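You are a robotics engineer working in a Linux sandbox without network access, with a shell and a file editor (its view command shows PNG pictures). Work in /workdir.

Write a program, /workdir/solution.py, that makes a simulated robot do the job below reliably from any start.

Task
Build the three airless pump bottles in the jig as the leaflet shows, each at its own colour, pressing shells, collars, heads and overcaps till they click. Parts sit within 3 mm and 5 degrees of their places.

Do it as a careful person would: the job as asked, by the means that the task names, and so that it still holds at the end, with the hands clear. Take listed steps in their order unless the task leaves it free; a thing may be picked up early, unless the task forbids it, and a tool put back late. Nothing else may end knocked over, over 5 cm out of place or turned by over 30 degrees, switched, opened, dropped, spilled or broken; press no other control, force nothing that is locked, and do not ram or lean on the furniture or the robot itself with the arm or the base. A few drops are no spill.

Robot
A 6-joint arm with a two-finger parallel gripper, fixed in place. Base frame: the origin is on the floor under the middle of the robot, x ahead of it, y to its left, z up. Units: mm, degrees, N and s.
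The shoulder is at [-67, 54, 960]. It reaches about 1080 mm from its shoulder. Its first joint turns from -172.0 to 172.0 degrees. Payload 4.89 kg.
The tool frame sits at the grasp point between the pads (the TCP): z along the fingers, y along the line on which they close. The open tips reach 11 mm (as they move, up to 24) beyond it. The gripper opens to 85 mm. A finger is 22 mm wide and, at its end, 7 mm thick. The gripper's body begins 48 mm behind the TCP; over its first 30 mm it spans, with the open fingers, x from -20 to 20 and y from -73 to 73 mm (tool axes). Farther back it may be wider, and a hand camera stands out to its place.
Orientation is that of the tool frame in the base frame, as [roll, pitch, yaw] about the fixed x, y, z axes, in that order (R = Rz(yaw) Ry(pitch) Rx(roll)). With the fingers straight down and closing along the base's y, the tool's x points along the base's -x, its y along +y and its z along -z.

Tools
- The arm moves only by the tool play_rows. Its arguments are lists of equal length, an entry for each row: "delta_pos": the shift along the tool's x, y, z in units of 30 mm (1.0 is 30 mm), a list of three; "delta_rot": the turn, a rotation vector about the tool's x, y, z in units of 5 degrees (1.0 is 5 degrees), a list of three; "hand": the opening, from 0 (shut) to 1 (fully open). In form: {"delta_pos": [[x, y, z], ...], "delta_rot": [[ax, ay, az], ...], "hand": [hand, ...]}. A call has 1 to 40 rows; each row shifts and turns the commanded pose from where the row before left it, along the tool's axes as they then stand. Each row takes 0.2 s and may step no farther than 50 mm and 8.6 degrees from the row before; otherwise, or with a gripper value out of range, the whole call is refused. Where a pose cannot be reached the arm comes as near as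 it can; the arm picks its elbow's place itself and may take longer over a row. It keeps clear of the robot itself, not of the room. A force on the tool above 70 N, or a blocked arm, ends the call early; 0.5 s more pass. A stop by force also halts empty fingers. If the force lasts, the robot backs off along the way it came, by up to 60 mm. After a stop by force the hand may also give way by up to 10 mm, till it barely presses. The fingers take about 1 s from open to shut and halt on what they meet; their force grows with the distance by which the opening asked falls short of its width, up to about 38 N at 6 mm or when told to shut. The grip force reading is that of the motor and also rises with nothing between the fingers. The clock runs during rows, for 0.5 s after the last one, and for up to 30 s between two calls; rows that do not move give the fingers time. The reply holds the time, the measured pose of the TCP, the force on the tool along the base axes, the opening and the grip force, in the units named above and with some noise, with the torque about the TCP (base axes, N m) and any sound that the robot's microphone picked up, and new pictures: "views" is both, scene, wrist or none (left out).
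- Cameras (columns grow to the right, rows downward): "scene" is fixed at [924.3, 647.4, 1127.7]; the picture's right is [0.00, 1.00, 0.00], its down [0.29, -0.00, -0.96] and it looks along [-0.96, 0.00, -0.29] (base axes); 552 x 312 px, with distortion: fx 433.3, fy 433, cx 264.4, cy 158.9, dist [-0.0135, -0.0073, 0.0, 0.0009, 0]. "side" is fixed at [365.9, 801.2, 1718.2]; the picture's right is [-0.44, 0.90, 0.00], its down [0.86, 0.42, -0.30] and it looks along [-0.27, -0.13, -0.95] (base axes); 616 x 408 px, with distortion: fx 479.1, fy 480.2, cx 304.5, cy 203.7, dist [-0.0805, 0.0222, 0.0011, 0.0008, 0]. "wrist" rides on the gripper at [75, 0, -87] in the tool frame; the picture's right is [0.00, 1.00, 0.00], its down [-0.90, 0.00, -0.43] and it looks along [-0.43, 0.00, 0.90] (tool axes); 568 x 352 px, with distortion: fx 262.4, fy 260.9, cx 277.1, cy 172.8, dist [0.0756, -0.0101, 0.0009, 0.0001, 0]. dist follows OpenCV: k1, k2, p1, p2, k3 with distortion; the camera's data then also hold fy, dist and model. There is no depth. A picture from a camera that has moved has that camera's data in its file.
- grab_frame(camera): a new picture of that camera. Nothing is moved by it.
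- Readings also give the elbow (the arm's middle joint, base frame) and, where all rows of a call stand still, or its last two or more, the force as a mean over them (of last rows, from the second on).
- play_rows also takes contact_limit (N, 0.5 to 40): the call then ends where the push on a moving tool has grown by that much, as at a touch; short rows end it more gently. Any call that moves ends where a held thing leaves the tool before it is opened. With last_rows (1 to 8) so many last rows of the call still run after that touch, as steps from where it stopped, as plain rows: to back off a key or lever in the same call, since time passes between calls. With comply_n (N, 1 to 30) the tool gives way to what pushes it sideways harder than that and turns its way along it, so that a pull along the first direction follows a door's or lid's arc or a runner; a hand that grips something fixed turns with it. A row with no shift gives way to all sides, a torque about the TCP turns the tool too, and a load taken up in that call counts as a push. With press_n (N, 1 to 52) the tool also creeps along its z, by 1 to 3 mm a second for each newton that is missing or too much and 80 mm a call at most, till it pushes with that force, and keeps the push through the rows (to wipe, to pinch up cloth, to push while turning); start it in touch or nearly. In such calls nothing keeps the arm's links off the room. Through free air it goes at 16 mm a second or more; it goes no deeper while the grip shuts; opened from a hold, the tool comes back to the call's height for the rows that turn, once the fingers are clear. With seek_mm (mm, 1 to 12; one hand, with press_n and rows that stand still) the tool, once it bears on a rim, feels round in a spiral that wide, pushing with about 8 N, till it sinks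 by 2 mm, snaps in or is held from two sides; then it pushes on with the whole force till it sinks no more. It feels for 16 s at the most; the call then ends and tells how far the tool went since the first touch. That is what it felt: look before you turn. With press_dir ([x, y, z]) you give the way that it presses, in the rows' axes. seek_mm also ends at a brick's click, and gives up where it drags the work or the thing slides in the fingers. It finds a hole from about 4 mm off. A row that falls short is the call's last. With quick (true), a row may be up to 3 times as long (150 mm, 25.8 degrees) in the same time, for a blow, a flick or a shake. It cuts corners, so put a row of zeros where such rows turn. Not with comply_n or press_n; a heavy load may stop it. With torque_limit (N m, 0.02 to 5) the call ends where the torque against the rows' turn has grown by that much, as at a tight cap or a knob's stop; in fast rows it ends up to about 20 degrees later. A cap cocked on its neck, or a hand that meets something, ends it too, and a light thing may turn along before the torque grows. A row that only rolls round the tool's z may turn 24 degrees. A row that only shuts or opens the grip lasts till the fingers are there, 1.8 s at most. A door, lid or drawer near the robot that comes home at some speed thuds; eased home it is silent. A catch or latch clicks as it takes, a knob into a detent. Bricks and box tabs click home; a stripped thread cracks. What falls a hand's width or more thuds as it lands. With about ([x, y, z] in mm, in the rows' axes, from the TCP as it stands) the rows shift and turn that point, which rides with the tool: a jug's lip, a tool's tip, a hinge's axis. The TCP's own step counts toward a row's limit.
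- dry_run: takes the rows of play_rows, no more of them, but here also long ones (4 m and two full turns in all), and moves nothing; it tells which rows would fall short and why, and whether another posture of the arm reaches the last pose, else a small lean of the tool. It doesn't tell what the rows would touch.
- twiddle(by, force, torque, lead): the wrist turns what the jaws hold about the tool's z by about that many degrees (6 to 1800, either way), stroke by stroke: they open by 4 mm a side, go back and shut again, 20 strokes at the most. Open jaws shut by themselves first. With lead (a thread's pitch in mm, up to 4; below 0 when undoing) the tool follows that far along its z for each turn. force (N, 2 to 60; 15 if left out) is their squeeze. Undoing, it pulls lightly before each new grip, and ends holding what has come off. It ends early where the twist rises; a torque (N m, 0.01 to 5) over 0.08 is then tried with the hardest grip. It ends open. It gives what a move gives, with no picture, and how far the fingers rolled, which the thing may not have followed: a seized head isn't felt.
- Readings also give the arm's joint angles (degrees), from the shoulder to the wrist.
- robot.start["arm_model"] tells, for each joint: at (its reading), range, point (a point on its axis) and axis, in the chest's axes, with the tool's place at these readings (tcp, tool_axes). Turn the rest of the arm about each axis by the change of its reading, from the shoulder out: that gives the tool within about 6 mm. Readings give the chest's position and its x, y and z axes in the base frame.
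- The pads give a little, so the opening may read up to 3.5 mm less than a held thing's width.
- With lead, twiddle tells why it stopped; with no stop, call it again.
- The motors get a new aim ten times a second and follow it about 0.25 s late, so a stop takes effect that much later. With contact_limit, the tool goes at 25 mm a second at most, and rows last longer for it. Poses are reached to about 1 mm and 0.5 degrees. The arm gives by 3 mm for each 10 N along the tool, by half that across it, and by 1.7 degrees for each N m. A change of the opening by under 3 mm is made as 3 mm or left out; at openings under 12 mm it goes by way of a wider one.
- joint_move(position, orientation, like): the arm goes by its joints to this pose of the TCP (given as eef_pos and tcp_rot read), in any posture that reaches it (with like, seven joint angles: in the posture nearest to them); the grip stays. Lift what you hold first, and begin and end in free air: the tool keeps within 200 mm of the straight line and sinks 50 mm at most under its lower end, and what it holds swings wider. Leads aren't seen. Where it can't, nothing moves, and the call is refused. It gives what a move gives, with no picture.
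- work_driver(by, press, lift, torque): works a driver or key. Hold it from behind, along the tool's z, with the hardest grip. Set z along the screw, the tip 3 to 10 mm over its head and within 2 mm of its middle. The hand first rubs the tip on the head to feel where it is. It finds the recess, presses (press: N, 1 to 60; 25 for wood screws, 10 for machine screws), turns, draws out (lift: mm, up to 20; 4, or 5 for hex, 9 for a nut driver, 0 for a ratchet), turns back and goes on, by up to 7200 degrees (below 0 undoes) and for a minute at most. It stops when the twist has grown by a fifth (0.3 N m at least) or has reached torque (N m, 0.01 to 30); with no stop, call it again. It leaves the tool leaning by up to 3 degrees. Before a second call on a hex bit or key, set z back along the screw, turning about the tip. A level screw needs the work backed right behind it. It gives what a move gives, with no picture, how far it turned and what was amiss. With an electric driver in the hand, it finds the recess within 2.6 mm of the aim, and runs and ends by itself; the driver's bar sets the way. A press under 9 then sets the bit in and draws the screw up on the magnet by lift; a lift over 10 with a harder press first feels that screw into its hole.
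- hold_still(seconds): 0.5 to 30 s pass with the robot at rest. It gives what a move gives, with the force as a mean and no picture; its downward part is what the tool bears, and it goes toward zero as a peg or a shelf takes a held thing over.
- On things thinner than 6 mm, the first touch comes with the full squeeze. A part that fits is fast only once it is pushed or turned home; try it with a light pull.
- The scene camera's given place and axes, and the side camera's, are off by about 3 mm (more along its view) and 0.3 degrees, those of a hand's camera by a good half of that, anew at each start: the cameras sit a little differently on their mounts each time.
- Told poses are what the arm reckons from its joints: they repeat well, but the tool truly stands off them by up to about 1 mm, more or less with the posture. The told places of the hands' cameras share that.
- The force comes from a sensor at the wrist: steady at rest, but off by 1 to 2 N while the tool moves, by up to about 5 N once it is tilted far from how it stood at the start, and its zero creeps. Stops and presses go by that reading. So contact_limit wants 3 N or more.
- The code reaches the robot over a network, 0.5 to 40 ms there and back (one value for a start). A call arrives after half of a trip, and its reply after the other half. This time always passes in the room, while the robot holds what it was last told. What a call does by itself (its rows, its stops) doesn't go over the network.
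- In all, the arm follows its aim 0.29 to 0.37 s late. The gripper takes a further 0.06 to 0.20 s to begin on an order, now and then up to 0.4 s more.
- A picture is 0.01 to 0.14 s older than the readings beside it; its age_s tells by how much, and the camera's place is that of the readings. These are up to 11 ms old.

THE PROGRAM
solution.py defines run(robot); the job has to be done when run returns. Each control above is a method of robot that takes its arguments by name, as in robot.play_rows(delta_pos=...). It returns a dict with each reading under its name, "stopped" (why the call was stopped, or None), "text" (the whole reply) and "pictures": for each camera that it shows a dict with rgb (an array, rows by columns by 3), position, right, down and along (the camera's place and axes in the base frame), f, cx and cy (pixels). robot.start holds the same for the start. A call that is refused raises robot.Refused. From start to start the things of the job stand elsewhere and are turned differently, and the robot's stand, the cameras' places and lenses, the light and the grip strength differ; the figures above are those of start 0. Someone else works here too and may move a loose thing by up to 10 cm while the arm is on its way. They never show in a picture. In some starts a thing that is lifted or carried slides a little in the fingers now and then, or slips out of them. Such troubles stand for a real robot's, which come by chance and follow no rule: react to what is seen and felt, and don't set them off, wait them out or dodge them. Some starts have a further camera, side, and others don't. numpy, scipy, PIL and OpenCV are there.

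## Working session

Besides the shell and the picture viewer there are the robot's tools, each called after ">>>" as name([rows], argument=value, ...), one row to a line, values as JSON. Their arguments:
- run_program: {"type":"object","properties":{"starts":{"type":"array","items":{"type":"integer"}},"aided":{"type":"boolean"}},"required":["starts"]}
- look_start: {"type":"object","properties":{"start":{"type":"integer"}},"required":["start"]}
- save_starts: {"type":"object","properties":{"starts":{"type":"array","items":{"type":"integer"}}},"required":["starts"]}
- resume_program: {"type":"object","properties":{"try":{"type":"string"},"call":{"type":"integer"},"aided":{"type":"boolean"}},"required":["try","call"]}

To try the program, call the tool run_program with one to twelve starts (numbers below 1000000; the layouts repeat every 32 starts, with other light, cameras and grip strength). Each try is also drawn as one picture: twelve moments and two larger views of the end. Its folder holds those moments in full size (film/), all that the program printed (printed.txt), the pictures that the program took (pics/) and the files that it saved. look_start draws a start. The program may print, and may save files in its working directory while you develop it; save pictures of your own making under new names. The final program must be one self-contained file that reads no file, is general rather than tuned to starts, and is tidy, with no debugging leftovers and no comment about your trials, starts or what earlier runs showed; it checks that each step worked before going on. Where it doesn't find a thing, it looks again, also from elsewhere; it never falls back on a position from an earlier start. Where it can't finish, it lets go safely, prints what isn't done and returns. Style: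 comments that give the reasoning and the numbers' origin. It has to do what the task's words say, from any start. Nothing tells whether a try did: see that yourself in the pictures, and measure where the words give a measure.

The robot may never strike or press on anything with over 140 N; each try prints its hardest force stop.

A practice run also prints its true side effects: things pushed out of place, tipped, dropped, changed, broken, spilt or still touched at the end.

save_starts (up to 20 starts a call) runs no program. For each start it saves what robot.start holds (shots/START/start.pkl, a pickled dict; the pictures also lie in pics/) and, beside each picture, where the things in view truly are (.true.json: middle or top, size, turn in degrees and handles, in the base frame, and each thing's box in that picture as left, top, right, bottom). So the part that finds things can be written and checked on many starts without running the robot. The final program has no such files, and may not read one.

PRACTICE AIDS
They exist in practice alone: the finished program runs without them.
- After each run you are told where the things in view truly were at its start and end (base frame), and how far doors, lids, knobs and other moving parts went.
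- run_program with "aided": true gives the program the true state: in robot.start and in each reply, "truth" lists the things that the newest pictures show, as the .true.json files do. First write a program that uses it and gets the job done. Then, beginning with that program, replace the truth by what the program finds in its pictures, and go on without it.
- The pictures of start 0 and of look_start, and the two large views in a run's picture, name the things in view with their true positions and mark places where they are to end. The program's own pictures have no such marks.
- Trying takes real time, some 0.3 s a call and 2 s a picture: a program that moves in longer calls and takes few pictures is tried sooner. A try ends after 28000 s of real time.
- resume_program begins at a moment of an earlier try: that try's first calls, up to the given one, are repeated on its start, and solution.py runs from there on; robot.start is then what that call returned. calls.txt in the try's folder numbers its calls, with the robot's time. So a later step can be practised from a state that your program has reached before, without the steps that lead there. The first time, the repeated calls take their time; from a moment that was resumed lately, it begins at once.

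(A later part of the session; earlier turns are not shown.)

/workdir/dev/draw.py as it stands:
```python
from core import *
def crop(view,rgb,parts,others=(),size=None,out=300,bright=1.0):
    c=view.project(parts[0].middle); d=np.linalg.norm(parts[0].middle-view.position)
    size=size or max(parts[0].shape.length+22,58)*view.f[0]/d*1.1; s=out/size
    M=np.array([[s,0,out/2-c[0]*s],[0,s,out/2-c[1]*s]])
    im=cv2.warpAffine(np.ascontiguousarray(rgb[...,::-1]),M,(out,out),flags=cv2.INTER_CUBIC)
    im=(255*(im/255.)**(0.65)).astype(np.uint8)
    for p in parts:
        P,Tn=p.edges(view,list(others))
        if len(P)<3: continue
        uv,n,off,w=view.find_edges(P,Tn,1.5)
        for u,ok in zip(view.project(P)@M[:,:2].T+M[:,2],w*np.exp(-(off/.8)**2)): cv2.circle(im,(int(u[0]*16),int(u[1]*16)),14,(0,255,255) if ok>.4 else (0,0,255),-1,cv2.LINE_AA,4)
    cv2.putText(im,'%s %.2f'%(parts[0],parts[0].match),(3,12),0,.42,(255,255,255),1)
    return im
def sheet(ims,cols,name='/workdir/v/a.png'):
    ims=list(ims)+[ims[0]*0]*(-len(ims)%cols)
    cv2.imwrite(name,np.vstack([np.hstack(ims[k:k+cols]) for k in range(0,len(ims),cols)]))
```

```bash
cd /workdir; cat src/d_arm.py src/e_grips.py
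```

```text
# --------------------------------------------------------------------------
# Room for the arm
# --------------------------------------------------------------------------

@functools.lru_cache(maxsize=None)
def hand_balls(opening):
    """The hand as balls (x, y, z, radius) in the tool frame; the fingers as points."""
    # The knuckles span 146 mm when open and 126 mm when shut.
    palm, knuckles, balls = max(opening / 2 + 28, 56), 63 + 10 * opening / FULL_OPENING, []
    boxes = [*finger_boxes(opening), ((-20, -palm, -92), (20, palm, -50)), ((-12, -knuckles, -90), (12, knuckles, -64))]
    for (low, high), spacing in zip(boxes, (5, 8, 8, 10) * 2 + (12, 13)):
        points = grid(*[np.linspace(a, b, int(np.ceil(abs(b - a) / spacing)) + 1) for a, b in zip(low, high)])
        points = points[(np.isclose(points, low) | np.isclose(points, high)).any(1)]
        balls.append(np.c_[points, np.zeros(len(points))])
    body = [(0, 0, -88, 40), (0, 0, -115, 42), (0, 0, -145, 44), (0, 0, -175, 46), (0, 0, -205, 46)]
    camera = [(*CAMERA_AT, 24), (58, 0, -105, 18), (42, 0, -120, 20), (-46, 0, -101, 28)]
    return np.vstack(balls + [body, camera])


def clearance(poses, balls, solids, spare=0.0, slack=0.0):
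    """The least distance of hand and arm from the solids in these poses, less spare, in
    units of each solid's margin: 1 will do, and more than 3 is no better than 3."""
    points, radii = [], []
    for p, R in poses:
        q = joints_for(p, R, slack)
        if q is None:
            return -np.inf
        # The joints' housings lie within 68 mm of the arm's corners, the links within 55.
        corners = arm_at(q)[2]
        links = np.linspace(corners[:-1], corners[1:], 8)[1:-1].reshape(-1, 3)
        points += [balls[:, :3] @ R.T + p, corners, links]
        radii += [balls[:, 3], np.full(len(corners), 68.0), np.full(len(links), 55.0)]
    points, radii = np.vstack(points), np.concatenate(radii) + spare
    least = 3.0
    for solid in solids:
        reach = radii + 3 * solid.margin
        near = points[:, 2] - reach < solid.top
        near[near] = np.linalg.norm(points[near] - solid.middle, axis=1) < reach[near] + np.linalg.norm(solid.half)
        if near.any():
            least = min(least, (solid.distance(points[near]) - radii[near]).min() / solid.margin)
    return least


def straight(start, end, step):
    """Poses along a straight line, at most step mm and 8 degrees (a row's limit) apart."""
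    (p0, R0), (p1, R1) = start, end
    spin = turn_between(R0, R1)
    count = int(np.ceil(max(np.linalg.norm(p1 - p0) / step, np.linalg.norm(spin) / 8, 1e-6)))
    return [(p0 + (p1 - p0) * k / count, turn(spin * k / count) @ R0) for k in range(1, count + 1)]


def by_joints(q0, q1, step, swing):
    """Poses turned as by an even motion of the joints, which never winds the wrist up.  The TCP
    goes straight with swing 0, and on that motion's own arc with swing 1."""
    ends = arm_at(q0)[0], arm_at(q1)[0]

    def pose(share):
        p, R, _ = arm_at(q0 + share * (q1 - q0))
        return swing * p + (1 - swing) * (ends[0] + share * (ends[1] - ends[0])), R

    poses = [pose(share) for share in np.linspace(0, 1, 9)]
    count = int(np.ceil(8 * max(max(np.linalg.norm(b[0] - a[0]) / step, np.linalg.norm(turn_between(a[1], b[1])) / 7.5)
                                for a, b in zip(poses, poses[1:])) - 1e-3))
    return [pose(share) for share in np.linspace(0, 1, count + 1)[1:]]


def raised(pose, balls, level):
    """Joints that hold the hand's lowest point at that level, drawn in if it is out of reach."""
    p, R = pose
    p = p + UP * max(0.0, level - p[2] - (balls[:, :3] @ R[2] - balls[:, 3]).min())
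    for pull in range(0, 300, 10):
        q = joints_for(p - pull * heading(azimuth_of(p - HUB)), R)
        if q is not None:
            return q
    return None


def route(start, end, balls, solids, level):
    """Rows of a clear way up, across at that level or higher, and down; or None."""
    first, last = joints_for(*start, slack=6.0), joints_for(*end)
    if first is None or last is None:
        return None
    for swing, height in itertools.product((0, 1), level + np.arange(0, 330, 30)):
        stops = [first, raised(start, balls, height), raised(end, balls, height), last]
        if any(q is None for q in stops):
            continue
        legs = list(zip(stops, stops[1:]))
        up, across, down = (by_joints(a, b, 15, swing) for a, b in legs)
        # The way up may begin closer to something than its margin, but must not get worse.
        if (clearance(across or [arm_at(stops[1])[:2]], balls, solids, spare=10) >= 1
                and clearance(down + [end], balls, solids) >= 1
                and (not up or clearance(up, balls, solids, slack=6.0) >= min(1, clearance([start], balls, solids, slack=6.0)))):
            # The arm lags and cuts corners, so it rests for a row at each.
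            rows = [by_joints(a, b, 42, swing) for a, b in legs]
            return [pose for leg in rows if leg for pose in leg + leg[-1:]] + [end]
    return None


# --------------------------------------------------------------------------
# The arm
# --------------------------------------------------------------------------

class Arm:
    """Moves the tool to poses in the base frame; rows are steps from the pose last asked."""

    def __init__(self, robot):
        self.robot = robot
        self.working_on, self.clicked = None, set()     # a click is put down to the part worked on
        self.read(robot.start)
        self.aim, self.opening = self.pose, FULL_OPENING
        self.held = None            # the part in the fingers, in the tool frame

    def read(self, reply):
        self.reply = reply
        self.p = np.array(reply["eef_pos"], float)
        self.R = Rotation.from_euler("xyz", reply["tcp_rot"], degrees=True).as_matrix()
        self.pose, self.width = (self.p, self.R), reply["width"]
        self.force, self.torque = np.array(reply["ft_force"], float), 1000 * np.array(reply["ft_torque"], float)
        if "snap" in reply["text"]:
            self.clicked.add(self.working_on)

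    def play(self, poses, **options):
        for first in range(0, len(poses), 40):
            shifts, turns = [], []
            for p, R in poses[first:first + 40]:
                before = self.aim[1]
                shifts.append(((p - self.aim[0]) @ before / 30).tolist())
                turns.append((turn_between(before, R) @ before / 5).tolist())
                self.aim = (p, R)
            hand = [float(self.opening / FULL_OPENING)] * len(shifts)
            try:
                self.read(self.robot.play_rows(delta_pos=shifts, delta_rot=turns, hand=hand, **options))
                stopped = self.reply["stopped"]
            except self.robot.Refused as refusal:
                stopped = refusal
            if self.held and self.width < self.held.shape.radius:
                self.held, stopped = None, "the %s slipped out" % self.held
            if stopped:
                self.aim = self.pose
                # Fingertips that have borne on a rim pass for having held it.
                if self.held or "held thing" not in str(stopped):
                    raise Trouble(str(stopped))
                return self.line(*poses[-1])

    def line(self, p, R=None, step=30.0, rest=0, **options):
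        end = (np.asarray(p, float), self.aim[1] if R is None else R)
        self.play(straight(self.aim, end, step) + [end] * rest, **options)

    def follow(self, rows):
        """A way that ends in free air.  The arm keeps to about 1 mm, so a far larger difference
        at its end is an error in the reckoning of the pose last asked."""
        self.play(rows)
        if np.linalg.norm(self.p - self.aim[0]) > 3.5 or np.linalg.norm(turn_between(self.R, self.aim[1])) > 1:
            self.aim = self.pose
            self.line(*rows[-1], rest=1)

    def settle(self, p, within=0.4):
        """The joints stick by up to 0.8 mm; asks for a little more till the TCP is there."""
        for _ in range(4):
            if np.linalg.norm(p - self.p) < within:
                break
            self.line(self.aim[0] + 0.8 * (p - self.p))

    def set_opening(self, opening):
        """The fingers need 0.6 s at the most to begin, and 1 s for their whole way."""
        rows = 2 + int(abs(opening - self.width) / FULL_OPENING * 5)
        self.opening = opening
        self.play([self.aim] * rows)

    def picture(self):
        """The picture may be 0.14 s old and the arm 0.37 s late: it rests first."""
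        self.play([self.aim], views="wrist")
        return View(self.reply["pictures"]["wrist"], (self.p, self.R, self.width))


def viewpoints(target, wish, distance, near):
    """Poses that show the target to the wrist camera from about the wished side, the best
    first; of equal ones, those near the given joint angles.  The target lies 8 degrees
    above the picture's middle, clear of the fingers."""
    found = []
    for azimuth, incline in grid(np.arange(0, 360, 15), np.arange(-20, 61, 10)):
        back = heading(azimuth) * np.sin(np.radians(incline)) + UP * np.cos(np.radians(incline))
        R = tool_down(azimuth, angle(CAMERA_ALONG, UP) - 8 - incline)
        p = target + distance * back - R @ CAMERA_AT
        q = joints_for(p, R)
        if q is not None:
            found.append((angle(back, wish) + 0.08 * np.abs(q - near).max(), (p, R)))
    return [pose for _, pose in sorted(found, key=lambda entry: entry[0])]

# --------------------------------------------------------------------------
# Grips
# --------------------------------------------------------------------------

HOVER = 65.0            # from this far above a grip the camera sees the part between the fingers
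PEEK = 40.0             # with this gap it sees a bottle's top past the held part
# The fingers would meet the jig's top or the shell's rim, so these two are let go above their seats.
LET_GO_ABOVE = {"foot": 3.5, "refill": 28.0}
Hold = collections.namedtuple("Hold", "part lean azimuths cost")        # its part is in the tool frame
Stance = collections.namedtuple("Stance", "cost part pose opening")
Move = collections.namedtuple("Move", "held pick put")


def holds(part, aims_nozzle):
    """The ways to hold a part by its barrel.  The tool leans from the part's axis, so one that
    lies can be stood up; a point of the axis lies a few mm behind the fingertips."""
    shape, tip = part.shape, tip_reach(2 * part.shape.radius)
    # The pads miss a nozzle that is within 45 degrees of the tool's x, either way.
    sides = grid([0, 180], np.arange(-36, 37, 12)).sum(1)
    azimuths = sides[:, None] if aims_nozzle else [sides if part.nozzle is not None else np.arange(0, 360, 15)]
    leans = [0] + [way * lean for lean in (8, 15, 25, 35, 45, 55, 65, 75, 90, 105, 120, 135) for way in (1, -1)]
    stations = [at for at in shape.barrel - np.array([0, 3, 6, 10, 15, 22, 36, 50, 64]) if at > 0]
    for lean, station, depth in itertools.product(leans, stations, (8, 3)):
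        axis = np.array([np.sin(np.radians(lean)), 0, -np.cos(np.radians(lean))])
        held = Part(*part.key, (tip - depth) * UP - station * axis, axis)
        x, _, z = held.at(np.arange(0.5, shape.barrel)[:, None]).T
        touching = np.sum((np.abs(x) < 11) & (z < tip) & (z > tip - 38))
        x, _, z, _ = held.balls().T
        if touching >= 6 and not np.any((z < -42) & (np.abs(x) < 30)) and (lean or depth == 8):
            # A long line of contact keeps the part from turning between the pads.
            for choice in azimuths:
                yield Hold(held, lean, choice, 12 / min(touching, 20) + (8 - depth) / 8)


def backed(pose, distance):
    """The pose that far up, in the plane of the pads."""
    p, R = pose
    return p + distance * unit(UP - R[:, 1] * R[2, 1]), R


def pose_for(held, goal, R):
    """The pose, turned as little from R as may be, that puts the held part at the goal."""
    axis = R @ held.axis
    R = turn(unit(np.cross(axis, goal.axis)) * angle(axis, goal.axis)) @ R
    if held.nozzle is not None and goal.nozzle is not None:
        R = turn(-azimuth_of(R @ held.nozzle @ goal.frame) * goal.axis) @ R
    return goal.base - R @ held.base, R


def grip_clearance(pose, part, opening, solids):
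    """Clearance of the hand as it holds the part there, and as it comes or leaves open."""
    way = [backed(pose, distance) for distance in (0, 12, 25, 45, HOVER)]
    least = clearance([pose], hand_balls(2 * part.shape.radius), solids)
    return least if least < 1 else min(least, clearance(way, hand_balls(opening), solids))


def awkwardness(pose, rise, near):
    """What speaks against a pose that is to be reached from rise mm above, where the arm is
    most stretched; near are the joint angles that it comes from.  Each joint keeps 3 degrees
    for corrections, and an elbow or a wrist that is nearly straight tracks badly."""
    p, R = backed(pose, rise + 5)
    q = joints_for(p, R, slack=-3.0)
    if q is None:
        return np.inf
    straightness = max(30 - q[2], 0) + max(abs(q[4] - 90) - 55, 0)
    return (angle(R[:, 2], -UP) / 40) ** 2 + (R[2, 1] / 0.25) ** 2 + np.abs(q - near).max() / 500 + straightness / 25


def stances(hold, part, near):
    """The poses that hold the part that way, the least awkward first."""
    Rs = part.frame @ Rotation.from_euler("z", hold.azimuths, degrees=True).as_matrix() @ tool_down(0, hold.lean)
    # The pads stay nearly upright, and the fingers within 68 degrees of straight down.
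    poses = [(part.base - R @ hold.part.base, R) for R in Rs[(np.abs(Rs[:, 2, 1]) < 0.45) & (Rs[:, 2, 2] < -0.37)]]
    rise = max(HOVER, engagement(*part.key) - LET_GO_ABOVE.get(part.kind, 0) + PEEK)
    found = [Stance(awkwardness(pose, rise, near), part, pose, None) for pose in poses]
    return sorted((stance for stance in found if stance.cost < np.inf), key=lambda stance: stance.cost)


def clearest(candidates, solids, below):
    """The best of the stances once their clearance counts too, if it costs less than below."""
    best = None
    for stance, gap in itertools.product(candidates, (8.0, 4.5)):
        cost, opening = stance.cost + (8 - gap) / 5, 2 * (stance.part.shape.radius + gap)
        if cost < below:
            room = grip_clearance(stance.pose, stance.part, opening, solids)
            cost += 0.4 * (3 - room) ** 2
            if room >= 1 and cost < below:
                best, below = stance._replace(cost=cost, opening=opening), cost
    return best


def plan_move(part, goal, solids, near):
    """The best hold, with the stances that take the part where it is and leave it at the
    goal; or None.  Holds are tried by their least possible cost, till none can do better."""
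    options = []
    for hold in holds(part, aims_nozzle=goal.nozzle is not None):
        picks = stances(hold, part, near)
        puts = stances(hold, goal, near) if picks else []
        if puts:
            options.append((hold.cost + picks[0].cost + puts[0].cost, hold, picks, puts))
    best, below = None, np.inf
    for least, hold, picks, puts in sorted(options, key=lambda option: option[0]):
        if least < below:
            pick = clearest(picks, solids, below - hold.cost - puts[0].cost)
            put = pick and clearest(puts, solids, below - hold.cost - pick.cost)
            if put:
                best, below = Move(hold.part, pick, put), hold.cost + pick.cost + put.cost - 0.05
    return best


def plan_fitting(room, part, near):
    """The move that takes the part straight to its bottle, or None."""
    goal = room.seat(*part.key).moved(UP * LET_GO_ABOVE.get(part.kind, 0))
    if part.nozzle is None:
        goal.nozzle = None
    return plan_move(part, goal, room.solids([part.key], part.colour), near)


def can_grip(room, part, near):
    solids = room.solids([part.key])
    return any(clearest(stances(hold, part, near), solids, np.inf) for hold in holds(part, aims_nozzle=False))


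def rests(room, part, keep_from=()):
    """Poses for the part on free spots: standing, or else lying with its top more or less
    towards the robot, from where a leaning hand can take it."""
    spots = room.free_spots(part, keep_from)
    places = [(spot, UP) for spot in spots]
    places += [(spot, heading(azimuth_of(HUB - spot) + off)) for spot in spots for off in (0, 60, -60)]
    return [room.rested(Part(*part.key, spot - part.shape.length / 2 * axis, axis)) for spot, axis in places]


def plan_parking(room, part, near, keep_from=()):
    """The move to a free spot from which the part can be fitted, or None."""
    for goal in rests(room, part, keep_from) if can_grip(room, part, near) else ():
        move = plan_move(part, goal, room.solids([part.key]), near)
        if move and plan_fitting(room, goal, near) and can_grip(room.foreseen(goal), goal, near):
            return move
    return None


def plan_dragging(room, part, near):
    """A lying part may be too close to something for a finger to fit between.  Then the fingertips
    straddle its back, 44 degrees down either side, and draw it across to where it can be gripped."""
    radius, solids = part.shape.radius, room.solids([part.key])
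    opening, astride = 1.4 * radius, []
    for lean in (90, 75, 105, 60, 120) if abs(part.axis[2]) < 0.2 else ():
        axis = np.array([np.sin(np.radians(lean)), 0, -np.cos(np.radians(lean))])
        edge = np.array([11 * np.sign(lean - 90), 0, tip_reach(opening)])
        held = Part(*part.key, edge + 0.71 * radius * np.cross(axis, [0, 1, 0]) - part.shape.barrel / 2 * axis, axis)
        astride += stances(Hold(held, lean, np.arange(0, 360, 8), 0.0), part, near)
    for distance in (40, -40, 60, -60, 28, -28, 20, -20, 16, -16, 12, -12) if astride else ():
        shift = distance * unit(np.cross(UP, part.axis))
        goal, shares = part.moved(shift), np.linspace(0, 1, 5)
        swept = np.vstack([part.moved(share * shift + UP).balls()[:, :3] for share in shares[1:]])
        if min(solid.distance(swept).min() for solid in solids) < -1 or room.floor(goal.middle) != room.floor(part.middle):
            continue
        for pick in sorted(astride, key=lambda stance: stance.cost):
            p, R = pick.pose
            way = [backed((p + share * shift, R), up) for share in shares for up in (0, 30, HOVER)]
            if clearance(way, hand_balls(opening), solids) >= 1:
                if can_grip(room, goal, near):
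                    return Move(None, pick._replace(opening=opening), Stance(0.0, goal, (p + shift, R), opening))
                break
    return None


def plan_putting_down(room, held, pose, near):
    """The stance that leaves a part on a free spot, however it is held; or None."""
    hold = Hold(held, np.degrees(np.arctan2(held.axis[0], -held.axis[2])), np.arange(0, 360, 15), 0.0)
    puts = (clearest(stances(hold, goal, near), room.solids(), np.inf) for goal in rests(room, held.carried(*pose)))
    return next(filter(None, puts), None)


def plan_touch(spot, opening, rise, solids, near):
    """The pose in which the fingertips, coming from rise mm above, touch a level face at the spot:
    upright if that is in reach, else leaning, with their lowest edge on it."""
    poses = [(spot - R @ [-11 * np.sign(lean), 0, tip_reach(opening)], R)
             for azimuth, lean in grid(np.arange(0, 360, 15), [0, 8, -8, 15, -15, 25, -25]) for R in [tool_down(azimuth, lean)]]
    for pose in sorted(poses, key=lambda pose: awkwardness(pose, rise, near) + 0.5 * (pose[1][2, 0] != 0)):
        if clearance([backed(pose, distance) for distance in np.linspace(3, rise, 6)], hand_balls(opening), solids) >= 1.5:
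            return pose
    raise Trouble("no room to press")
```

```bash
cd /workdir; sed -n 1,290p src/f_job.py
```

```text
# --------------------------------------------------------------------------
# The job
# --------------------------------------------------------------------------

# Views of the table: the target in the jig's frame, the camera's side and incline, its distance.
JIG_VIEWS = [((0, -10, 0), 0, 35, 260), ((0, -10, 0), -90, 40, 280), ((0, -10, 0), 180, 35, 260), ((0, -10, 0), -90, 0, 230)]
MAT_VIEWS = [((-290, -70, -20), 180, 15, 340), ((-110, -70, -20), 180, 20, 340), ((70, -70, -20), 180, 25, 340),
             ((250, -70, -20), 180, 30, 340), ((200, -140, -20), -90, 30, 360), ((-30, -140, -20), -90, 30, 360),
             ((-260, -140, -20), -90, 30, 360), ((-230, 20, -20), 0, 30, 340)]
OUTER_VIEWS = [((-400, 100, -20), -45, 25, 340), ((-480, -120, -20), 0, 25, 340), ((0, 90, -20), -90, 15, 300),
               ((330, 100, -20), -135, 25, 340), ((480, -120, -20), 180, 25, 340)]
GOOD_MATCH = 0.36       # a part that is there meets half of its edges or so, a wrong guess a quarter
GRIP_PUSH = 15.0        # parts begin to creep between the pads at about 25 N
RIM_PUSH = 7.0          # and, borne on one side only, to tip between them at about 12 N
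HARDEST_PRESS = 58.0    # push fits take up to 45 N, and the robot stops at 70
MOST_ROUNDS = 8         # for one part; a slip takes two or three
NOZZLE_TOLERANCE = 1.7  # of the 5 degrees allowed; a picture tells it to about 1


class Job:
    def __init__(self, robot):
        self.arm, self.room, self.mount = Arm(robot), None, np.zeros(6)
        self.surveys, self.unsure = 0, False
        self.done = {colour: 0 for colour in COLOURS}       # steps of the leaflet
        self.alarmed, self.rounds, self.faults = set(), collections.Counter(), {}

    # ---- Moving and looking

    @property
    def joints(self):
        return np.delete(self.arm.reply["joint angles"], 2)

    def balls(self):
        if self.arm.held:
            return np.vstack([hand_balls(2 * self.arm.held.shape.radius), self.arm.held.balls()])
        return hand_balls(self.arm.opening)

    def go(self, pose, opening=None):
        """The empty hand passes above the tallest part (88 mm), wherever that may have been put.
        A held part travels as low as is clear, so that it has not far to fall."""
        self.arm.opening = self.arm.opening if opening is None else opening
        level = self.room.jig.mat_z + (50 if self.arm.held else 105)
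        rows = route(self.arm.aim, pose, self.balls(), self.room.solids(), level)
        if rows is None:
            raise Trouble("no clear way")
        self.arm.follow(rows)

    def picture(self):
        view = self.arm.picture()
        view.correct(self.mount)
        return view

    def look(self, target, side, incline, distance):
        """A view of the target from as near that side (in the jig's frame) as there is room for."""
        wish = self.room.jig.R @ (heading(side) * np.sin(np.radians(incline)) + UP * np.cos(np.radians(incline)))
        solids = self.room.solids()
        poses = (pose for farther in (0, 60, 120) for pose in viewpoints(target, wish, distance + farther, self.joints)[:60]
                 if clearance([pose], hand_balls(FULL_OPENING), solids, spare=12) >= 1)
        for pose in itertools.islice(poses, 6):
            if route(self.arm.aim, pose, hand_balls(FULL_OPENING), solids, self.room.jig.mat_z + 105):
                self.go(pose, FULL_OPENING)
                return self.picture()
        raise Trouble("no place to look from")

    def look_round(self, places, shift=0):
        views = []
        for target, *how in places:
            with contextlib.suppress(Trouble):
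                views.append(self.look(self.room.jig.to_base(np.add(target, shift)), *how))
        return views

    # ---- Learning the table

    def find_jig(self):
        """A fixed camera tells on which side of the robot the purple parts lie; the hand looks there,
        from well above the table.  It does not sweep the room, whose walls it cannot see."""
        for name in ("scene", "side"):
            if name in self.arm.robot.start["pictures"]:
                fixed = View(self.arm.robot.start["pictures"][name])
                rays = fixed.rays(np.argwhere(fixed.colour["purple"] > 0.8)[:, ::-1])
                rays = rays[rays[:, 2] < -0.1]
                # A table to work at is about 180 mm below the shoulder.
                parts_at = np.median(fixed.position + rays * (HUB[2] - 180 - fixed.position[2]) / rays[:, 2:], axis=0)
                for off, reach in ((0, 690), (-15, 690), (15, 690), (-15, 560), (15, 560), (-30, 560), (30, 560)):
                    azimuth = azimuth_of(parts_at - HUB) + off
                    pose = HUB + heading(azimuth) * reach + 100 * UP, tool_down(azimuth + 180, -10)
                    rows = route(self.arm.aim, pose, self.balls(), [], HUB[2] + 80)
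                    if rows:
                        self.arm.follow(rows)
                        view = self.picture()
                        if spot_jig(view):
                            return view
        raise Trouble("the jig is not to be seen")

    def learn_table(self, shift):
        """Finds the jig, calibrates the camera on it and finds the parts.  Pictures leave the jig's
        height unsure by 2 mm, so it is felt once the way down to it is known to be free."""
        views = [self.find_jig()]
        self.room = Room(spot_jig(views[0]))
        # One view may misjudge its distance by a fifth, so the hand stays far off till two agree.
        for side in (-90, 0, 180):
            views += self.look_round([((0, -10, 0), side, 20, 400)], shift)
            jig, share = locate_jig(views)
            self.room = Room(jig)
            if share > 0.8 and len(views) > 1:
                break
        else:
            raise Trouble("the jig is not to be made out")
        views += self.look_round(JIG_VIEWS + MAT_VIEWS, shift)
        jig, self.mount, share = fit_jig(self.room.jig, views)
        if share < 0.8:
            raise Trouble("the jig's edges do not fit")
        self.room = Room(jig)
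        self.room.measure(views)
        self.find_parts(views)
        jig, self.mount, _ = fit_jig(jig, views, touched=self.feel_jig())
        rough, self.room = self.room, Room(jig)
        self.room.measure(views)
        self.room.loose = rough.loose
        for key, part in rough.loose.items():
            self.room.loose[key] = self.room.refine(part, views)

    def begin(self):
        """Learns the table; if that fails, twice more from slightly other places."""
        for shift in (0, 30 * heading(45)):
            with contextlib.suppress(Trouble):
                return self.learn_table(shift)
            self.mount = np.zeros(6)
        self.learn_table(30 * heading(225))

    def feel_jig(self):
        """The height of the jig's top, midway between two pockets on the robot's side."""
        jig = self.room.jig
        spot = min(jig.to_base([[-40, 0, 0], [40, 0, 0]]), key=lambda spot: np.linalg.norm(spot - HUB))
        pose = plan_touch(spot, 0.0, 40, self.room.solids(), self.joints)
        self.go(backed(pose, 40), 0.0)
        self.arm.line(*backed(pose, 4), rest=2)
        for force, _ in self.push(pose[0][2] - 6):
            if force > 8:
                break
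        felt = spot[2] + self.arm.p[2] - pose[0][2]
        self.arm.line(*backed(pose, 40))
        if abs(felt - spot[2]) > 4:
            raise Trouble("the jig's top is not where it was seen")
        return felt

    def find_parts(self, views):
        """Finds all parts that are not built in.  The next one of a bottle may be on it already."""
        room = self.room
        room.loose = {}
        for colour in COLOURS:
            kinds = STEPS[self.done[colour]:]
            if kinds:
                room.search(views, colour, kinds)
                seat = room.seat(kinds[0], colour)
                heights = np.arange(0, engagement(*seat.key) + 3, 3.0)
                fits = [room.refine(Part(*seat.key, seat.at(z), UP), views) for z in heights]
                fits = [fit for fit in fits if fit.match > GOOD_MATCH] + [room.loose.get(seat.key)]
                if any(fits):
                    room.loose[seat.key] = max(filter(None, fits), key=lambda fit: fit.support)

    def survey(self):
        """Looks over the table anew, each time from slightly other places, and beyond the mat
        if something is missing."""
        self.surveys += 1
        shift = 30 * heading(100 * self.surveys)
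        views = self.look_round(MAT_VIEWS + JIG_VIEWS[1:2], shift)
        known = dict(self.room.loose)
        self.find_parts(views)
        if len(self.room.loose) + sum(self.done.values()) < len(STEPS) * len(COLOURS):
            self.room.loose = {**known, **self.room.loose}
            self.find_parts(views + self.look_round(OUTER_VIEWS, shift))

    def confirm(self, key, views):
        """The part as the newest views show it.  Something may have been moved meanwhile."""
        part = self.room.refine(self.room.loose[key], views)
        # On its bottle, much of a part is seen against its own colour.
        if part.match < GOOD_MATCH - 0.08 * self.room.on_bottle(part):
            raise Trouble("the %s is not where it was" % part)
        self.room.loose[key] = part
        # One look over the table settles it; what is stray even then is a bit of the background.
        if key not in self.alarmed and not self.room.on_bottle(part) and self.room.stray_colour(views[-1], part.middle) > 120:
            self.alarmed.add(key)
            raise Trouble("something has moved near the %s" % part)
        if part.kind == "head" and part.axis[2] > 0.9:
            # A collar's shine can look like a nozzle, so on a bottle only one in front of its own wall counts.
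            facing = 50 if self.room.on_bottle(part) else 180
            part.nozzle = find_nozzle(part, views[0], self.room.solids([key])[1:], facing)
        return part

    # ---- Handling parts

    def push(self, floor):
        """Lowers the TCP step by step, to that height at the most, and yields the force and the
        step's progress each time.  The arm gives 0.55 mm a newton, so 2.5 mm add under 5 N."""
        arm, zero, progress = self.arm, self.arm.force[2], 0.0
        while arm.p[2] > floor + 0.2:
            before = arm.p[2]
            arm.line(arm.aim[0] - UP * min(2.5 + progress / 2, max(before - floor, 2.5)))
            progress = before - arm.p[2]
            yield arm.force[2] - zero, progress

    def unload(self):
        """Asks for the height that the tool has, which takes the push off."""
        p, R = self.arm.aim
        self.arm.follow([(np.r_[p[:2], self.arm.p[2]], R)] * 2)

    def grip(self, move, view):
        """Looks once more from just above, then closes on the part."""
        arm, pick = self.arm, move.pick
        self.go(backed(pick.pose, HOVER), pick.opening)
        part = self.confirm(pick.part.key, [view, self.picture()])
        pose = pose_for(move.held, part, pick.pose[1])
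        if (angle(part.axis, pick.part.axis) > 12 or np.linalg.norm(part.middle - pick.part.middle) > 6
                or grip_clearance(pose, part, pick.opening, self.room.solids([part.key], part.colour)) < 0.5):
            raise Trouble("the %s lies otherwise than planned" % part)
        arm.line(*backed(pose, 35))
        arm.line(*pose, step=5, contact_limit=10)
        arm.settle(pose[0])
        arm.set_opening(0.0)
        if abs(arm.width - 2 * part.shape.radius) > 3.5:
            arm.set_opening(pick.opening)
            raise Trouble("the fingers missed the %s" % part)
        # The fingers have brought its axis into their middle plane.
        held = self.room.loose.pop(part.key).relative_to(*arm.pose)
        self.room.tumbled.add(part.key)
        arm.held = held.moved([0, -held.middle[1], 0], np.degrees(np.cross(held.axis, unit(held.axis * [1, 0, 1]))))

    def let_go(self, opening):
        """Opens, notes where the part is and rises clear of it."""
        arm = self.arm
        part = arm.held.carried(*arm.pose)
        sticks = self.room.on_bottle(part) and part.kind != "foot"
        self.room.loose[part.key], arm.held = part if sticks else self.room.rested(part), None
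        self.room.tumbled.discard(part.key)
        arm.set_opening(opening)
        arm.line(*backed(arm.aim, 20), step=10)
        arm.line(*backed(arm.aim, HOVER - 20))

    def measure_held(self, view):
        """Where the part truly is in the fingers.  It can slide between the pads and turn about
        the line on which they close; where it no longer fits, such changes are tried."""
        R, part = self.arm.R, self.arm.held.carried(*self.arm.pose)
        fit = fit_edges(part, [view], [], R * [1.2, 1, 0.6], R * [0.3, 0.7, 0.3], (3, 2, 1.5, 1.5))
        starts = [part.moved(R @ [x, 0, z], R[:, 1] * spin) for x, z, spin in grid([-4, 0, 4], [0, 4, 9], [-10, 0, 10])]
        slides = {slid: np.linalg.norm(slid.middle - part.middle) for start in starts
                  for slid in [fit_edges(start, [view], [], R * [3, 1, 3], R * [0.3, 6, 0.3])]}
        # More freedom alone wins some edges, the more the farther it goes, so a slide has to earn its length.
        slid = max(slides, key=lambda slid: slid.support - 4 * slides[slid])
        fit = slid if slid.match > fit.match + 0.07 + 0.012 * slides[slid] else fit
        if fit.match < 0.3:
            raise Trouble("the %s is not to be made out in the fingers" % part)
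        self.arm.held = fit.relative_to(*self.arm.pose)

    def measure_bottle(self, colour, view):
        """A bottle has 1.3 mm of play in its pocket; finds where its top is now.  Its many rims
        are easily taken for each other, so the fit starts from all round the pocket's middle."""
        bottle = Part(*self.room.bottles[colour].key, self.room.jig.pocket(colour), UP)
        others = self.room.solids([bottle.key])[1:] + self.arm.held.carried(*self.arm.pose).solids()
        if len(bottle.edges(view, others)[0]) < 60:
            return
        fits = [fit_edges(bottle.moved(off), [view], others, np.diag([1, 1, 0.3]), np.eye(3) * 0.2, (2, 1.5, 1.5))
                for off in [np.zeros(3), *ring(1.5, 0, 6)[0]]]
        fit = max(fits, key=lambda fit: fit.match - 0.01 * np.sum((fit.top - bottle.top) ** 2))
        if fit.match < 0.25:
            raise Trouble("the %s bottle is not where it was" % colour)
        off = (fit.top - bottle.top) * [1, 1, 0]
        self.room.bottles[colour] = bottle.moved(unit(off) * min(np.linalg.norm(off), 1.8))

    def hover_over(self, goal, height, put):
        """Brings the held part that far above the goal, and looks how it sits in the fingers.
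        A lean of up to 40 degrees takes the camera over the part; the hand then stays back to see past it."""
        p, R = pose_for(self.arm.held, goal.moved(height * UP), put.pose[1])
        lean = 90 - angle(R[:, 0], UP)
        self.go((p - unit(R[:, 0] * [1, 1, 0]) * 1.3 * lean * (0 < lean < 40), R))
        view = self.picture()
        self.measure_held(view)
        return view

    def come_down(self, goal, height, put):
        """Lowers the part to that far above the goal, and gives the pose that reaches the goal."""
        arm, pose = self.arm, pose_for(self.arm.held, goal, put.pose[1])
        if np.linalg.norm((pose[0] - arm.p)[:2]) > 4:
            arm.line(np.r_[pose[0][:2], arm.aim[0][2]], step=15)
        arm.line(pose[0] + height * UP, pose[1], step=12)
        arm.settle(goal.base + height * UP - arm.R @ arm.held.base, within=0.3)
        return pose

    def put_down(self, put):
```

```bash
cd /workdir; sed -n 291,540p src/f_job.py; cat dev/rl.py
```

```text
        """Sets the held part on the mat, by feel from 12 mm up in case it has slid."""
        self.go(pose_for(self.arm.held, put.part.moved(30 * UP), put.pose[1]))
        pose = self.come_down(put.part, 12, put)
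        for force, _ in self.push(pose[0][2] - 8):
            if force > 3:
                break
        self.unload()
        self.let_go(put.opening)

    def drag(self, move):
        """Bears lightly on a lying part's back and draws it along."""
        arm, (p, R) = self.arm, move.pick.pose
        self.go(backed((p, R), HOVER), move.pick.opening)
        arm.line(p + 25 * UP)
        arm.line(p + 6 * UP, step=5, contact_limit=10)
        for force, _ in self.push(p[2] - 4):
            if force > 4:
                break
        arm.line(arm.aim[0] + move.put.pose[0] - p, step=3, contact_limit=15)
        self.room.loose[move.put.part.key] = move.put.part
        arm.line(*backed(arm.aim, 15), step=3)
        arm.line(*backed(arm.aim, HOVER - 15))

    def insert(self, put):
        """Leads the held part into its place and lets it go; one that will not enter is measured anew."""
        arm, (kind, colour) = self.arm, self.arm.held.key
        depth, above = engagement(kind, colour), LET_GO_ABOVE.get(kind, 0.0)
        for _ in range(3):
            view = self.hover_over(self.room.seat(kind, colour), depth + PEEK, put)
            if colour in self.room.bottles:
                self.measure_bottle(colour, view)
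            goal = self.room.seat(kind, colour).moved(above * UP)
            solids = self.room.solids(working_on=colour)
            if grip_clearance(pose_for(arm.held, goal, put.pose[1]), goal, put.opening, solids) < -2:
                raise Trouble("the %s has slid too far in the fingers" % goal)
            pose = self.come_down(goal, depth - above + 3, put)
            if self.feel_in(pose[0][2] - 3 * (above == 0)):
                return self.let_go(put.opening)
            arm.line(*backed(arm.aim, 15), step=5)
        raise Trouble("the %s does not go in" % arm.held)

    def feel_in(self, floor):
        """Pushes the held part down and tells whether it has entered.  The fits have about half a
        millimetre of play.  Where it bears on the rim, the torque shows on which side: a part that
        goes over the rim is moved towards that side, one that goes inside it away from there."""
        arm, inside = self.arm, self.arm.held.kind in ("foot", "refill")
        for step in (0.7, 0.7, 0.7, 0.5, 0.5):
            start, zero = arm.p, np.array([arm.force, arm.torque])
            for force, progress in self.push(floor):
                part = arm.held.carried(*arm.pose)
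                # A refill rubs from the rim on.
                most = GRIP_PUSH if self.room.entered(part) or part.kind == "refill" else RIM_PUSH
                if force > most and (progress < 1 or force > 1.5 * most):
                    break
            part, (force, torque) = arm.held.carried(*arm.pose), np.array([arm.force, arm.torque]) - zero
            side = unit(np.cross(UP, torque - np.cross(part.base - arm.p, force)))
            self.unload()
            if self.room.entered(part):
                return True
            start = start + side * (-step if inside else step)
            arm.line(np.r_[arm.aim[0][:2], start[2]])
            arm.settle(start, within=0.3)
        return False

    def press_home(self, part):
        """Presses with the fingertips till the part has clicked, if it is one that does,
        and goes no farther; the height at which the tips stop must be that of its seat.
        They are apart on a shell's rim and beside a collar's stem, else shut."""
        arm, room = self.arm, self.room
        seat = room.seat(*part.key)
        seat = seat.moved((part.top - seat.top) * [1, 1, 0])
        opening, below_top = {"shell": (23.0, 0), "collar": (13.0, 10)}.get(part.kind, (0.0, 0))
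        proud = max(part.base[2] - seat.base[2], 0)
        pose = plan_touch(seat.top - below_top * UP, opening, proud + 30, room.solids([part.key], part.colour), self.joints)
        self.go(backed(pose, proud + 30), opening)
        arm.line(*backed(pose, proud + 5), step=12)
        arm.settle(backed(pose, proud + 5)[0], within=0.6)
        if part.kind in ("foot", "refill"):
            arm.clicked.add(part.key)
        for force, progress in self.push(pose[0][2] - 5):
            at_rest = arm.p[2] < pose[0][2] + 2 and force > 15 and progress < 0.4
            on_rim = arm.p[2] > pose[0][2] + engagement(*part.key) - 1.5 and force > 25
            if force > HARDEST_PRESS or on_rim or (at_rest and part.key in arm.clicked):
                break
        off = arm.p[2] - pose[0][2]
        self.unload()
        arm.line(*backed(pose, proud + 30), step=20)
        room.loose[part.key] = seat.moved(max(off, 0) * UP)
        # Under the press, fingertips and parts give by up to 2 mm.
        if not -3.5 < off < 1.8:
            raise Trouble("the %s stands %.1f mm off its seat" % (part, off))
        if part.key not in arm.clicked:
            # One that is at its seat after a second hardest press has clicked unheard.
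            arm.clicked.add(part.key)
            raise Trouble("the %s has not clicked" % part)

    def twist_nozzle(self, colour):
        """Looks at a head on its bottle, and turns it towards the labels if it is off."""
        key, arm, room = ("head", colour), self.arm, self.room
        for side in (-90, 0, 180, 90):
            view = self.look(room.loose[key].top, side, 35, 160)
            head = self.confirm(key, [view])
            if head.nozzle is not None:
                break
        else:
            raise Trouble("the %s's nozzle is not to be seen" % head)
        off = wrap(room.jig.yaw - 90 - azimuth_of(head.nozzle))
        if abs(off) < NOZZLE_TOLERANCE + 0.3 * self.rounds[key]:
            return False
        spin = np.clip(off, -60, 60) * UP
        move = plan_move(head, head.moved(np.zeros(3), spin), room.solids([key], colour), self.joints)
        if not move:
            raise Trouble("no room to turn the %s" % head)
        self.grip(move, view)
        turned = arm.held.carried(*arm.aim).moved(np.zeros(3), spin)
        arm.line(turned.base - turn(spin) @ arm.aim[1] @ arm.held.base, turn(spin) @ arm.aim[1], step=5, rest=1)
        self.let_go(move.put.opening)
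        return True

    # ---- The order of the work

    def choose(self, keys):
        """The part to take next and its planner: as a rule one of these that can be fitted, else one
        that can be put where that is possible, else a neighbour that is in the way."""
        room, near = self.room, self.joints
        wanted = [room.loose[key] for key in keys if key in room.loose]
        for part in room.loose.values():
            # What the growing bottles would shut in is fetched while it can be.
            if self.rounds[part.key] < 3 and not room.on_bottle(part) and not can_grip(room.foreseen(part), part, near):
                for planner in (plan_fitting, plan_parking)[part not in wanted:]:
                    if planner(room, part, near):
                        return part, planner
        for planner, part in itertools.product((plan_fitting, plan_parking), wanted):
            if room.entered(part) or planner(room, part, near):
                return part, planner
        for part in wanted:
            if plan_dragging(room, part, near):
                return part, plan_dragging
            seat = room.seat(*part.key)
            gaps = {other: min(np.linalg.norm(other.middle - at.middle) for at in (part, seat))
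                    for other in room.loose.values() if other is not part and not room.on_bottle(other)}
            neighbours = sorted((other for other in gaps if gaps[other] < 150), key=gaps.get)
            planner = functools.partial(plan_parking, keep_from=(part, seat))
            for gone in [[other] for other in neighbours] + [neighbours]:
                if plan_fitting(room.without(gone), part, near) or plan_parking(room.without(gone), part, near):
                    for other in gone:
                        if planner(room, other, near):
                            return other, planner
        self.rounds.update(keys)
        for thing in room.clutter if wanted else ():
            # Card and cloth take no harm from a brush, so the hand may now come close to them.
            thing.margin = 2.0
        raise Trouble("no way to grip it" if wanted else "it is not to be seen")

    def advance(self, keys):
        """Handles one part: as a rule, from the table till it is home in its bottle."""
        arm, room = self.arm, self.room
        part, planner = self.choose(keys)
        self.rounds.update([part.key] + ([] if part.key in keys else keys))
        arm.working_on = part.key
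        # From straight above, flat tops glare and rims merge; each round looks from another side.
        view = self.look(part.middle, 30 - 120 * self.rounds[part.key], 22, 190)
        part = self.confirm(part.key, [view])
        if not room.entered(part):
            move = planner(room, part, self.joints)
            if not move:
                return
            if planner is plan_dragging:
                return self.drag(move)
            self.grip(move, view)
            arm.line(*backed(arm.aim, 30), step=10)
            if planner is not plan_fitting:
                self.hover_over(move.put.part, 30, move.put)
                return self.put_down(move.put)
            self.insert(move.put)
            part = self.confirm(part.key, [self.picture()])
            if not room.entered(part):
                raise Trouble("the %s did not stay in its place" % part)
        self.press_home(part)
        if part.kind == "head" and self.twist_nozzle(part.colour):
            return
        floor = np.r_[room.loose.pop(part.key).top[:2], room.jig.pocket(part.colour)[2]]
        room.bottles[part.colour] = Part("built " + part.kind, part.colour, floor, UP)
        self.done[part.colour] += 1

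    def free_hand(self):
        """Rises out of whatever went wrong, and sets down a part that is still in the fingers."""
        arm = self.arm
        if joints_for(*backed(arm.aim, 40)) is not None:
            arm.line(*backed(arm.aim, 40), step=10)
        if arm.held:
            put = plan_putting_down(self.room, arm.held, arm.pose, self.joints)
            if not put:
                raise Trouble("no place to put the %s down" % arm.held)
            self.put_down(put)

    def build(self):
        """Each step is done for all bottles before the next.  After any trouble the table is
        looked over anew; a bottle whose part has had its rounds is left as it is."""
        for step, kind in enumerate(STEPS):
            while True:
                keys = [(kind, colour) for colour in COLOURS if self.done[colour] == step]
                keys = sorted((key for key in keys if self.rounds[key] < MOST_ROUNDS), key=self.rounds.__getitem__)
                if not keys:
                    break
                try:
                    if self.unsure:
                        self.recover(keys)
                    self.advance(keys)
                except Trouble as trouble:
                    self.unsure = True
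                    self.faults.update({key: trouble for key in keys})

    def recover(self, keys):
        try:
            self.free_hand()
            self.survey()
        except Trouble:
            self.rounds.update(keys)
            raise
        self.unsure = False

    def finish(self):
        """Takes the hand clear, looks the bottles over and gives what is left undone."""
        self.free_hand()
        room, undone = self.room, []
        view = self.look(room.jig.to_base([0, 0, 60]), -90, 30, 320)
        for colour, step in self.done.items():
            if step < len(STEPS):
                fault = self.faults.get((STEPS[step], colour), "too many tries")
                undone.append("the %s bottle lacks its %s and what follows (%s)" % (colour, STEPS[step], fault))
                continue
            bottle = room.bottles[colour]
            fit = fit_edges(bottle, [view], room.solids([bottle.key])[1:], np.diag([1.5, 1.5, 0.5]), np.eye(3) * 0.5)
            if fit.match < GOOD_MATCH:
                undone.append("the %s bottle is not seen standing whole in its pocket" % colour)
        return undone


def run(robot):
    job = Job(robot)
    try:
        job.begin()
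        job.build()
        undone = job.finish()
    except Trouble as trouble:
        undone = [str(trouble)]
    print("Not done: " + "; ".join(undone) if undone else "All three bottles are built.")
"""replay helpers for whole runs"""
from data import *
from draw import *
class Run:
    def __init__(s,d):
        s.d=d=d if d.startswith('/') else '/workdir/runs/'+d
        s.log=pickle.load(open(d+'/log.pkl','rb')); s.state=pickle.load(open(d+'/state.pkl','rb'))
        s.keys=[k for k in s.state if isinstance(k,tuple)]; s.off=0
    def job(s,n,tag=None):
        k=max((k for k in s.keys if k[0]<=n and tag in (None,k[1])),key=lambda k:k[0]); return pickle.loads(s.state[k])[0]
    def rgb(s,n): return cv2.imread(sorted(glob.glob(s.d+'/pics/*_wrist.png'),key=lambda f:int(f.split('/')[-1][:-10]))[s.shots().index(n-s.off)])[...,::-1]
    def view(s,n):
        o=dict(s.log[n-s.off]); o['pictures']={'wrist':dict(o['pictures']['wrist'],rgb=s.rgb(n))}
        v=view_of(o); v.correct(s.job(max(n,60))['mount']); return v
    def truth(s,n): return {key_of(t['name']):t for t in s.log[n-s.off].get('truth',[])}
    def shots(s): return [n for n,o in enumerate(s.log) if 'wrist' in o['pictures']]
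```

```bash
cd /workdir; cat dev/tr.sh; bash dev/tr.sh 019_start70 640 830 190
```

```text
# tr.sh RUN FROM TO
awk -v a=$2 -v b=$3 '$1>=a && $1<=b' /workdir/runs/$1/trace.txt | grep -v gripped | sed 's/  */ /g' | cut -c1-${4:-175}
 640 953.9 ! heard: snap 
 641 954.7 push 7.7:-0 6.4:4 6.2:8 6.0:13 5.9:17 5.7:20 4.8:24* 4.7:29 [-3.1 -2.1]
 643 956.7 == advance collar ['purple']
 645 961.3 confirm purple collar m 0.54 moved [-0.1 -0.1 0.4] tilt 0 stray 0 err [-0. 0.1 0.4] dtilt 0.1 
 645 961.3 grip lean -8 cost 0.2/0.2 open 52 [ 1.7 0. 27. ]
 647 966.1 confirm purple collar m 0.58 moved [-0.2 0.1 -0.2] tilt 0 stray 0 err [-0.2 0.2 0.1] dtilt 0.3 
 653 974.6 ! stopped in row 5: the held thing left the tool; the commanded pose is now the measured one
 653 974.6 TROUBLE the purple collar slipped out
 672 1008.0 survey 18 [('purple collar', 0.61)]
 672 1008.0 == advance collar ['purple']
 674 1021.6 TROUBLE the purple collar is not where it was
 693 1056.4 survey 18 [('purple collar', 0.62)]
 693 1056.4 == advance collar ['purple']
 695 1071.2 confirm purple collar m 0.60 moved [-0.1 0.5 1.2] tilt 142 stray 0 err [-0.3 0.9 2.2] dtilt 0.2 
 695 1071.2 grip lean 135 cost 2.4/2.1 open 52 [-15.6 0. 4.6]
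 698 1085.0 TROUBLE the purple collar is not where it was
 717 1120.0 survey 18 [('purple collar', 0.59)]
 717 1120.0 == advance collar ['purple']
 719 1132.4 confirm purple collar m 0.73 moved [-0.6 -0. 2.3] tilt 142 stray 0 err [-0.4 0.4 2.3] dtilt -0.4 
 719 1132.4 grip lean 135 cost 2.4/1.9 open 52 [-15.6 0. 4.6]
 721 1142.7 confirm purple collar m 0.66 moved [-0.1 0.4 -1.6] tilt 143 stray 0 err [-0.5 0.7 0.6] dtilt 0.7 
 731 1161.7 held shift [ 0.1 0.3 -0.1] turn 0.1 m 0.57 err [-0.3 0.9 0.8] dtilt 1.8
 741 1171.7 push 17.8:0 14.6:0 10.2:0 8.3:8 [-1.5 -1.5]
 745 1176.2 == advance collar ['purple']
 747 1180.8 TROUBLE the purple collar is not where it was
 766 1217.4 survey 18 [('purple collar', 0.32)]
 766 1217.4 == advance collar ['purple']
 768 1228.8 TROUBLE the purple collar is not where it was
 787 1263.4 survey 18 [('purple collar', 0.32)]
 787 1263.4 == advance collar ['purple']
 789 1272.9 TROUBLE the purple collar is not where it was
 808 1307.7 survey 18 [('purple collar', 0.37)]
 808 1307.7 == advance collar ['purple']
 810 1318.0 TROUBLE the purple collar is not where it was
 829 1352.4 survey 18 [('purple collar', 0.41)]
 829 1352.4 == advance head ['pink', 'teal']
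```

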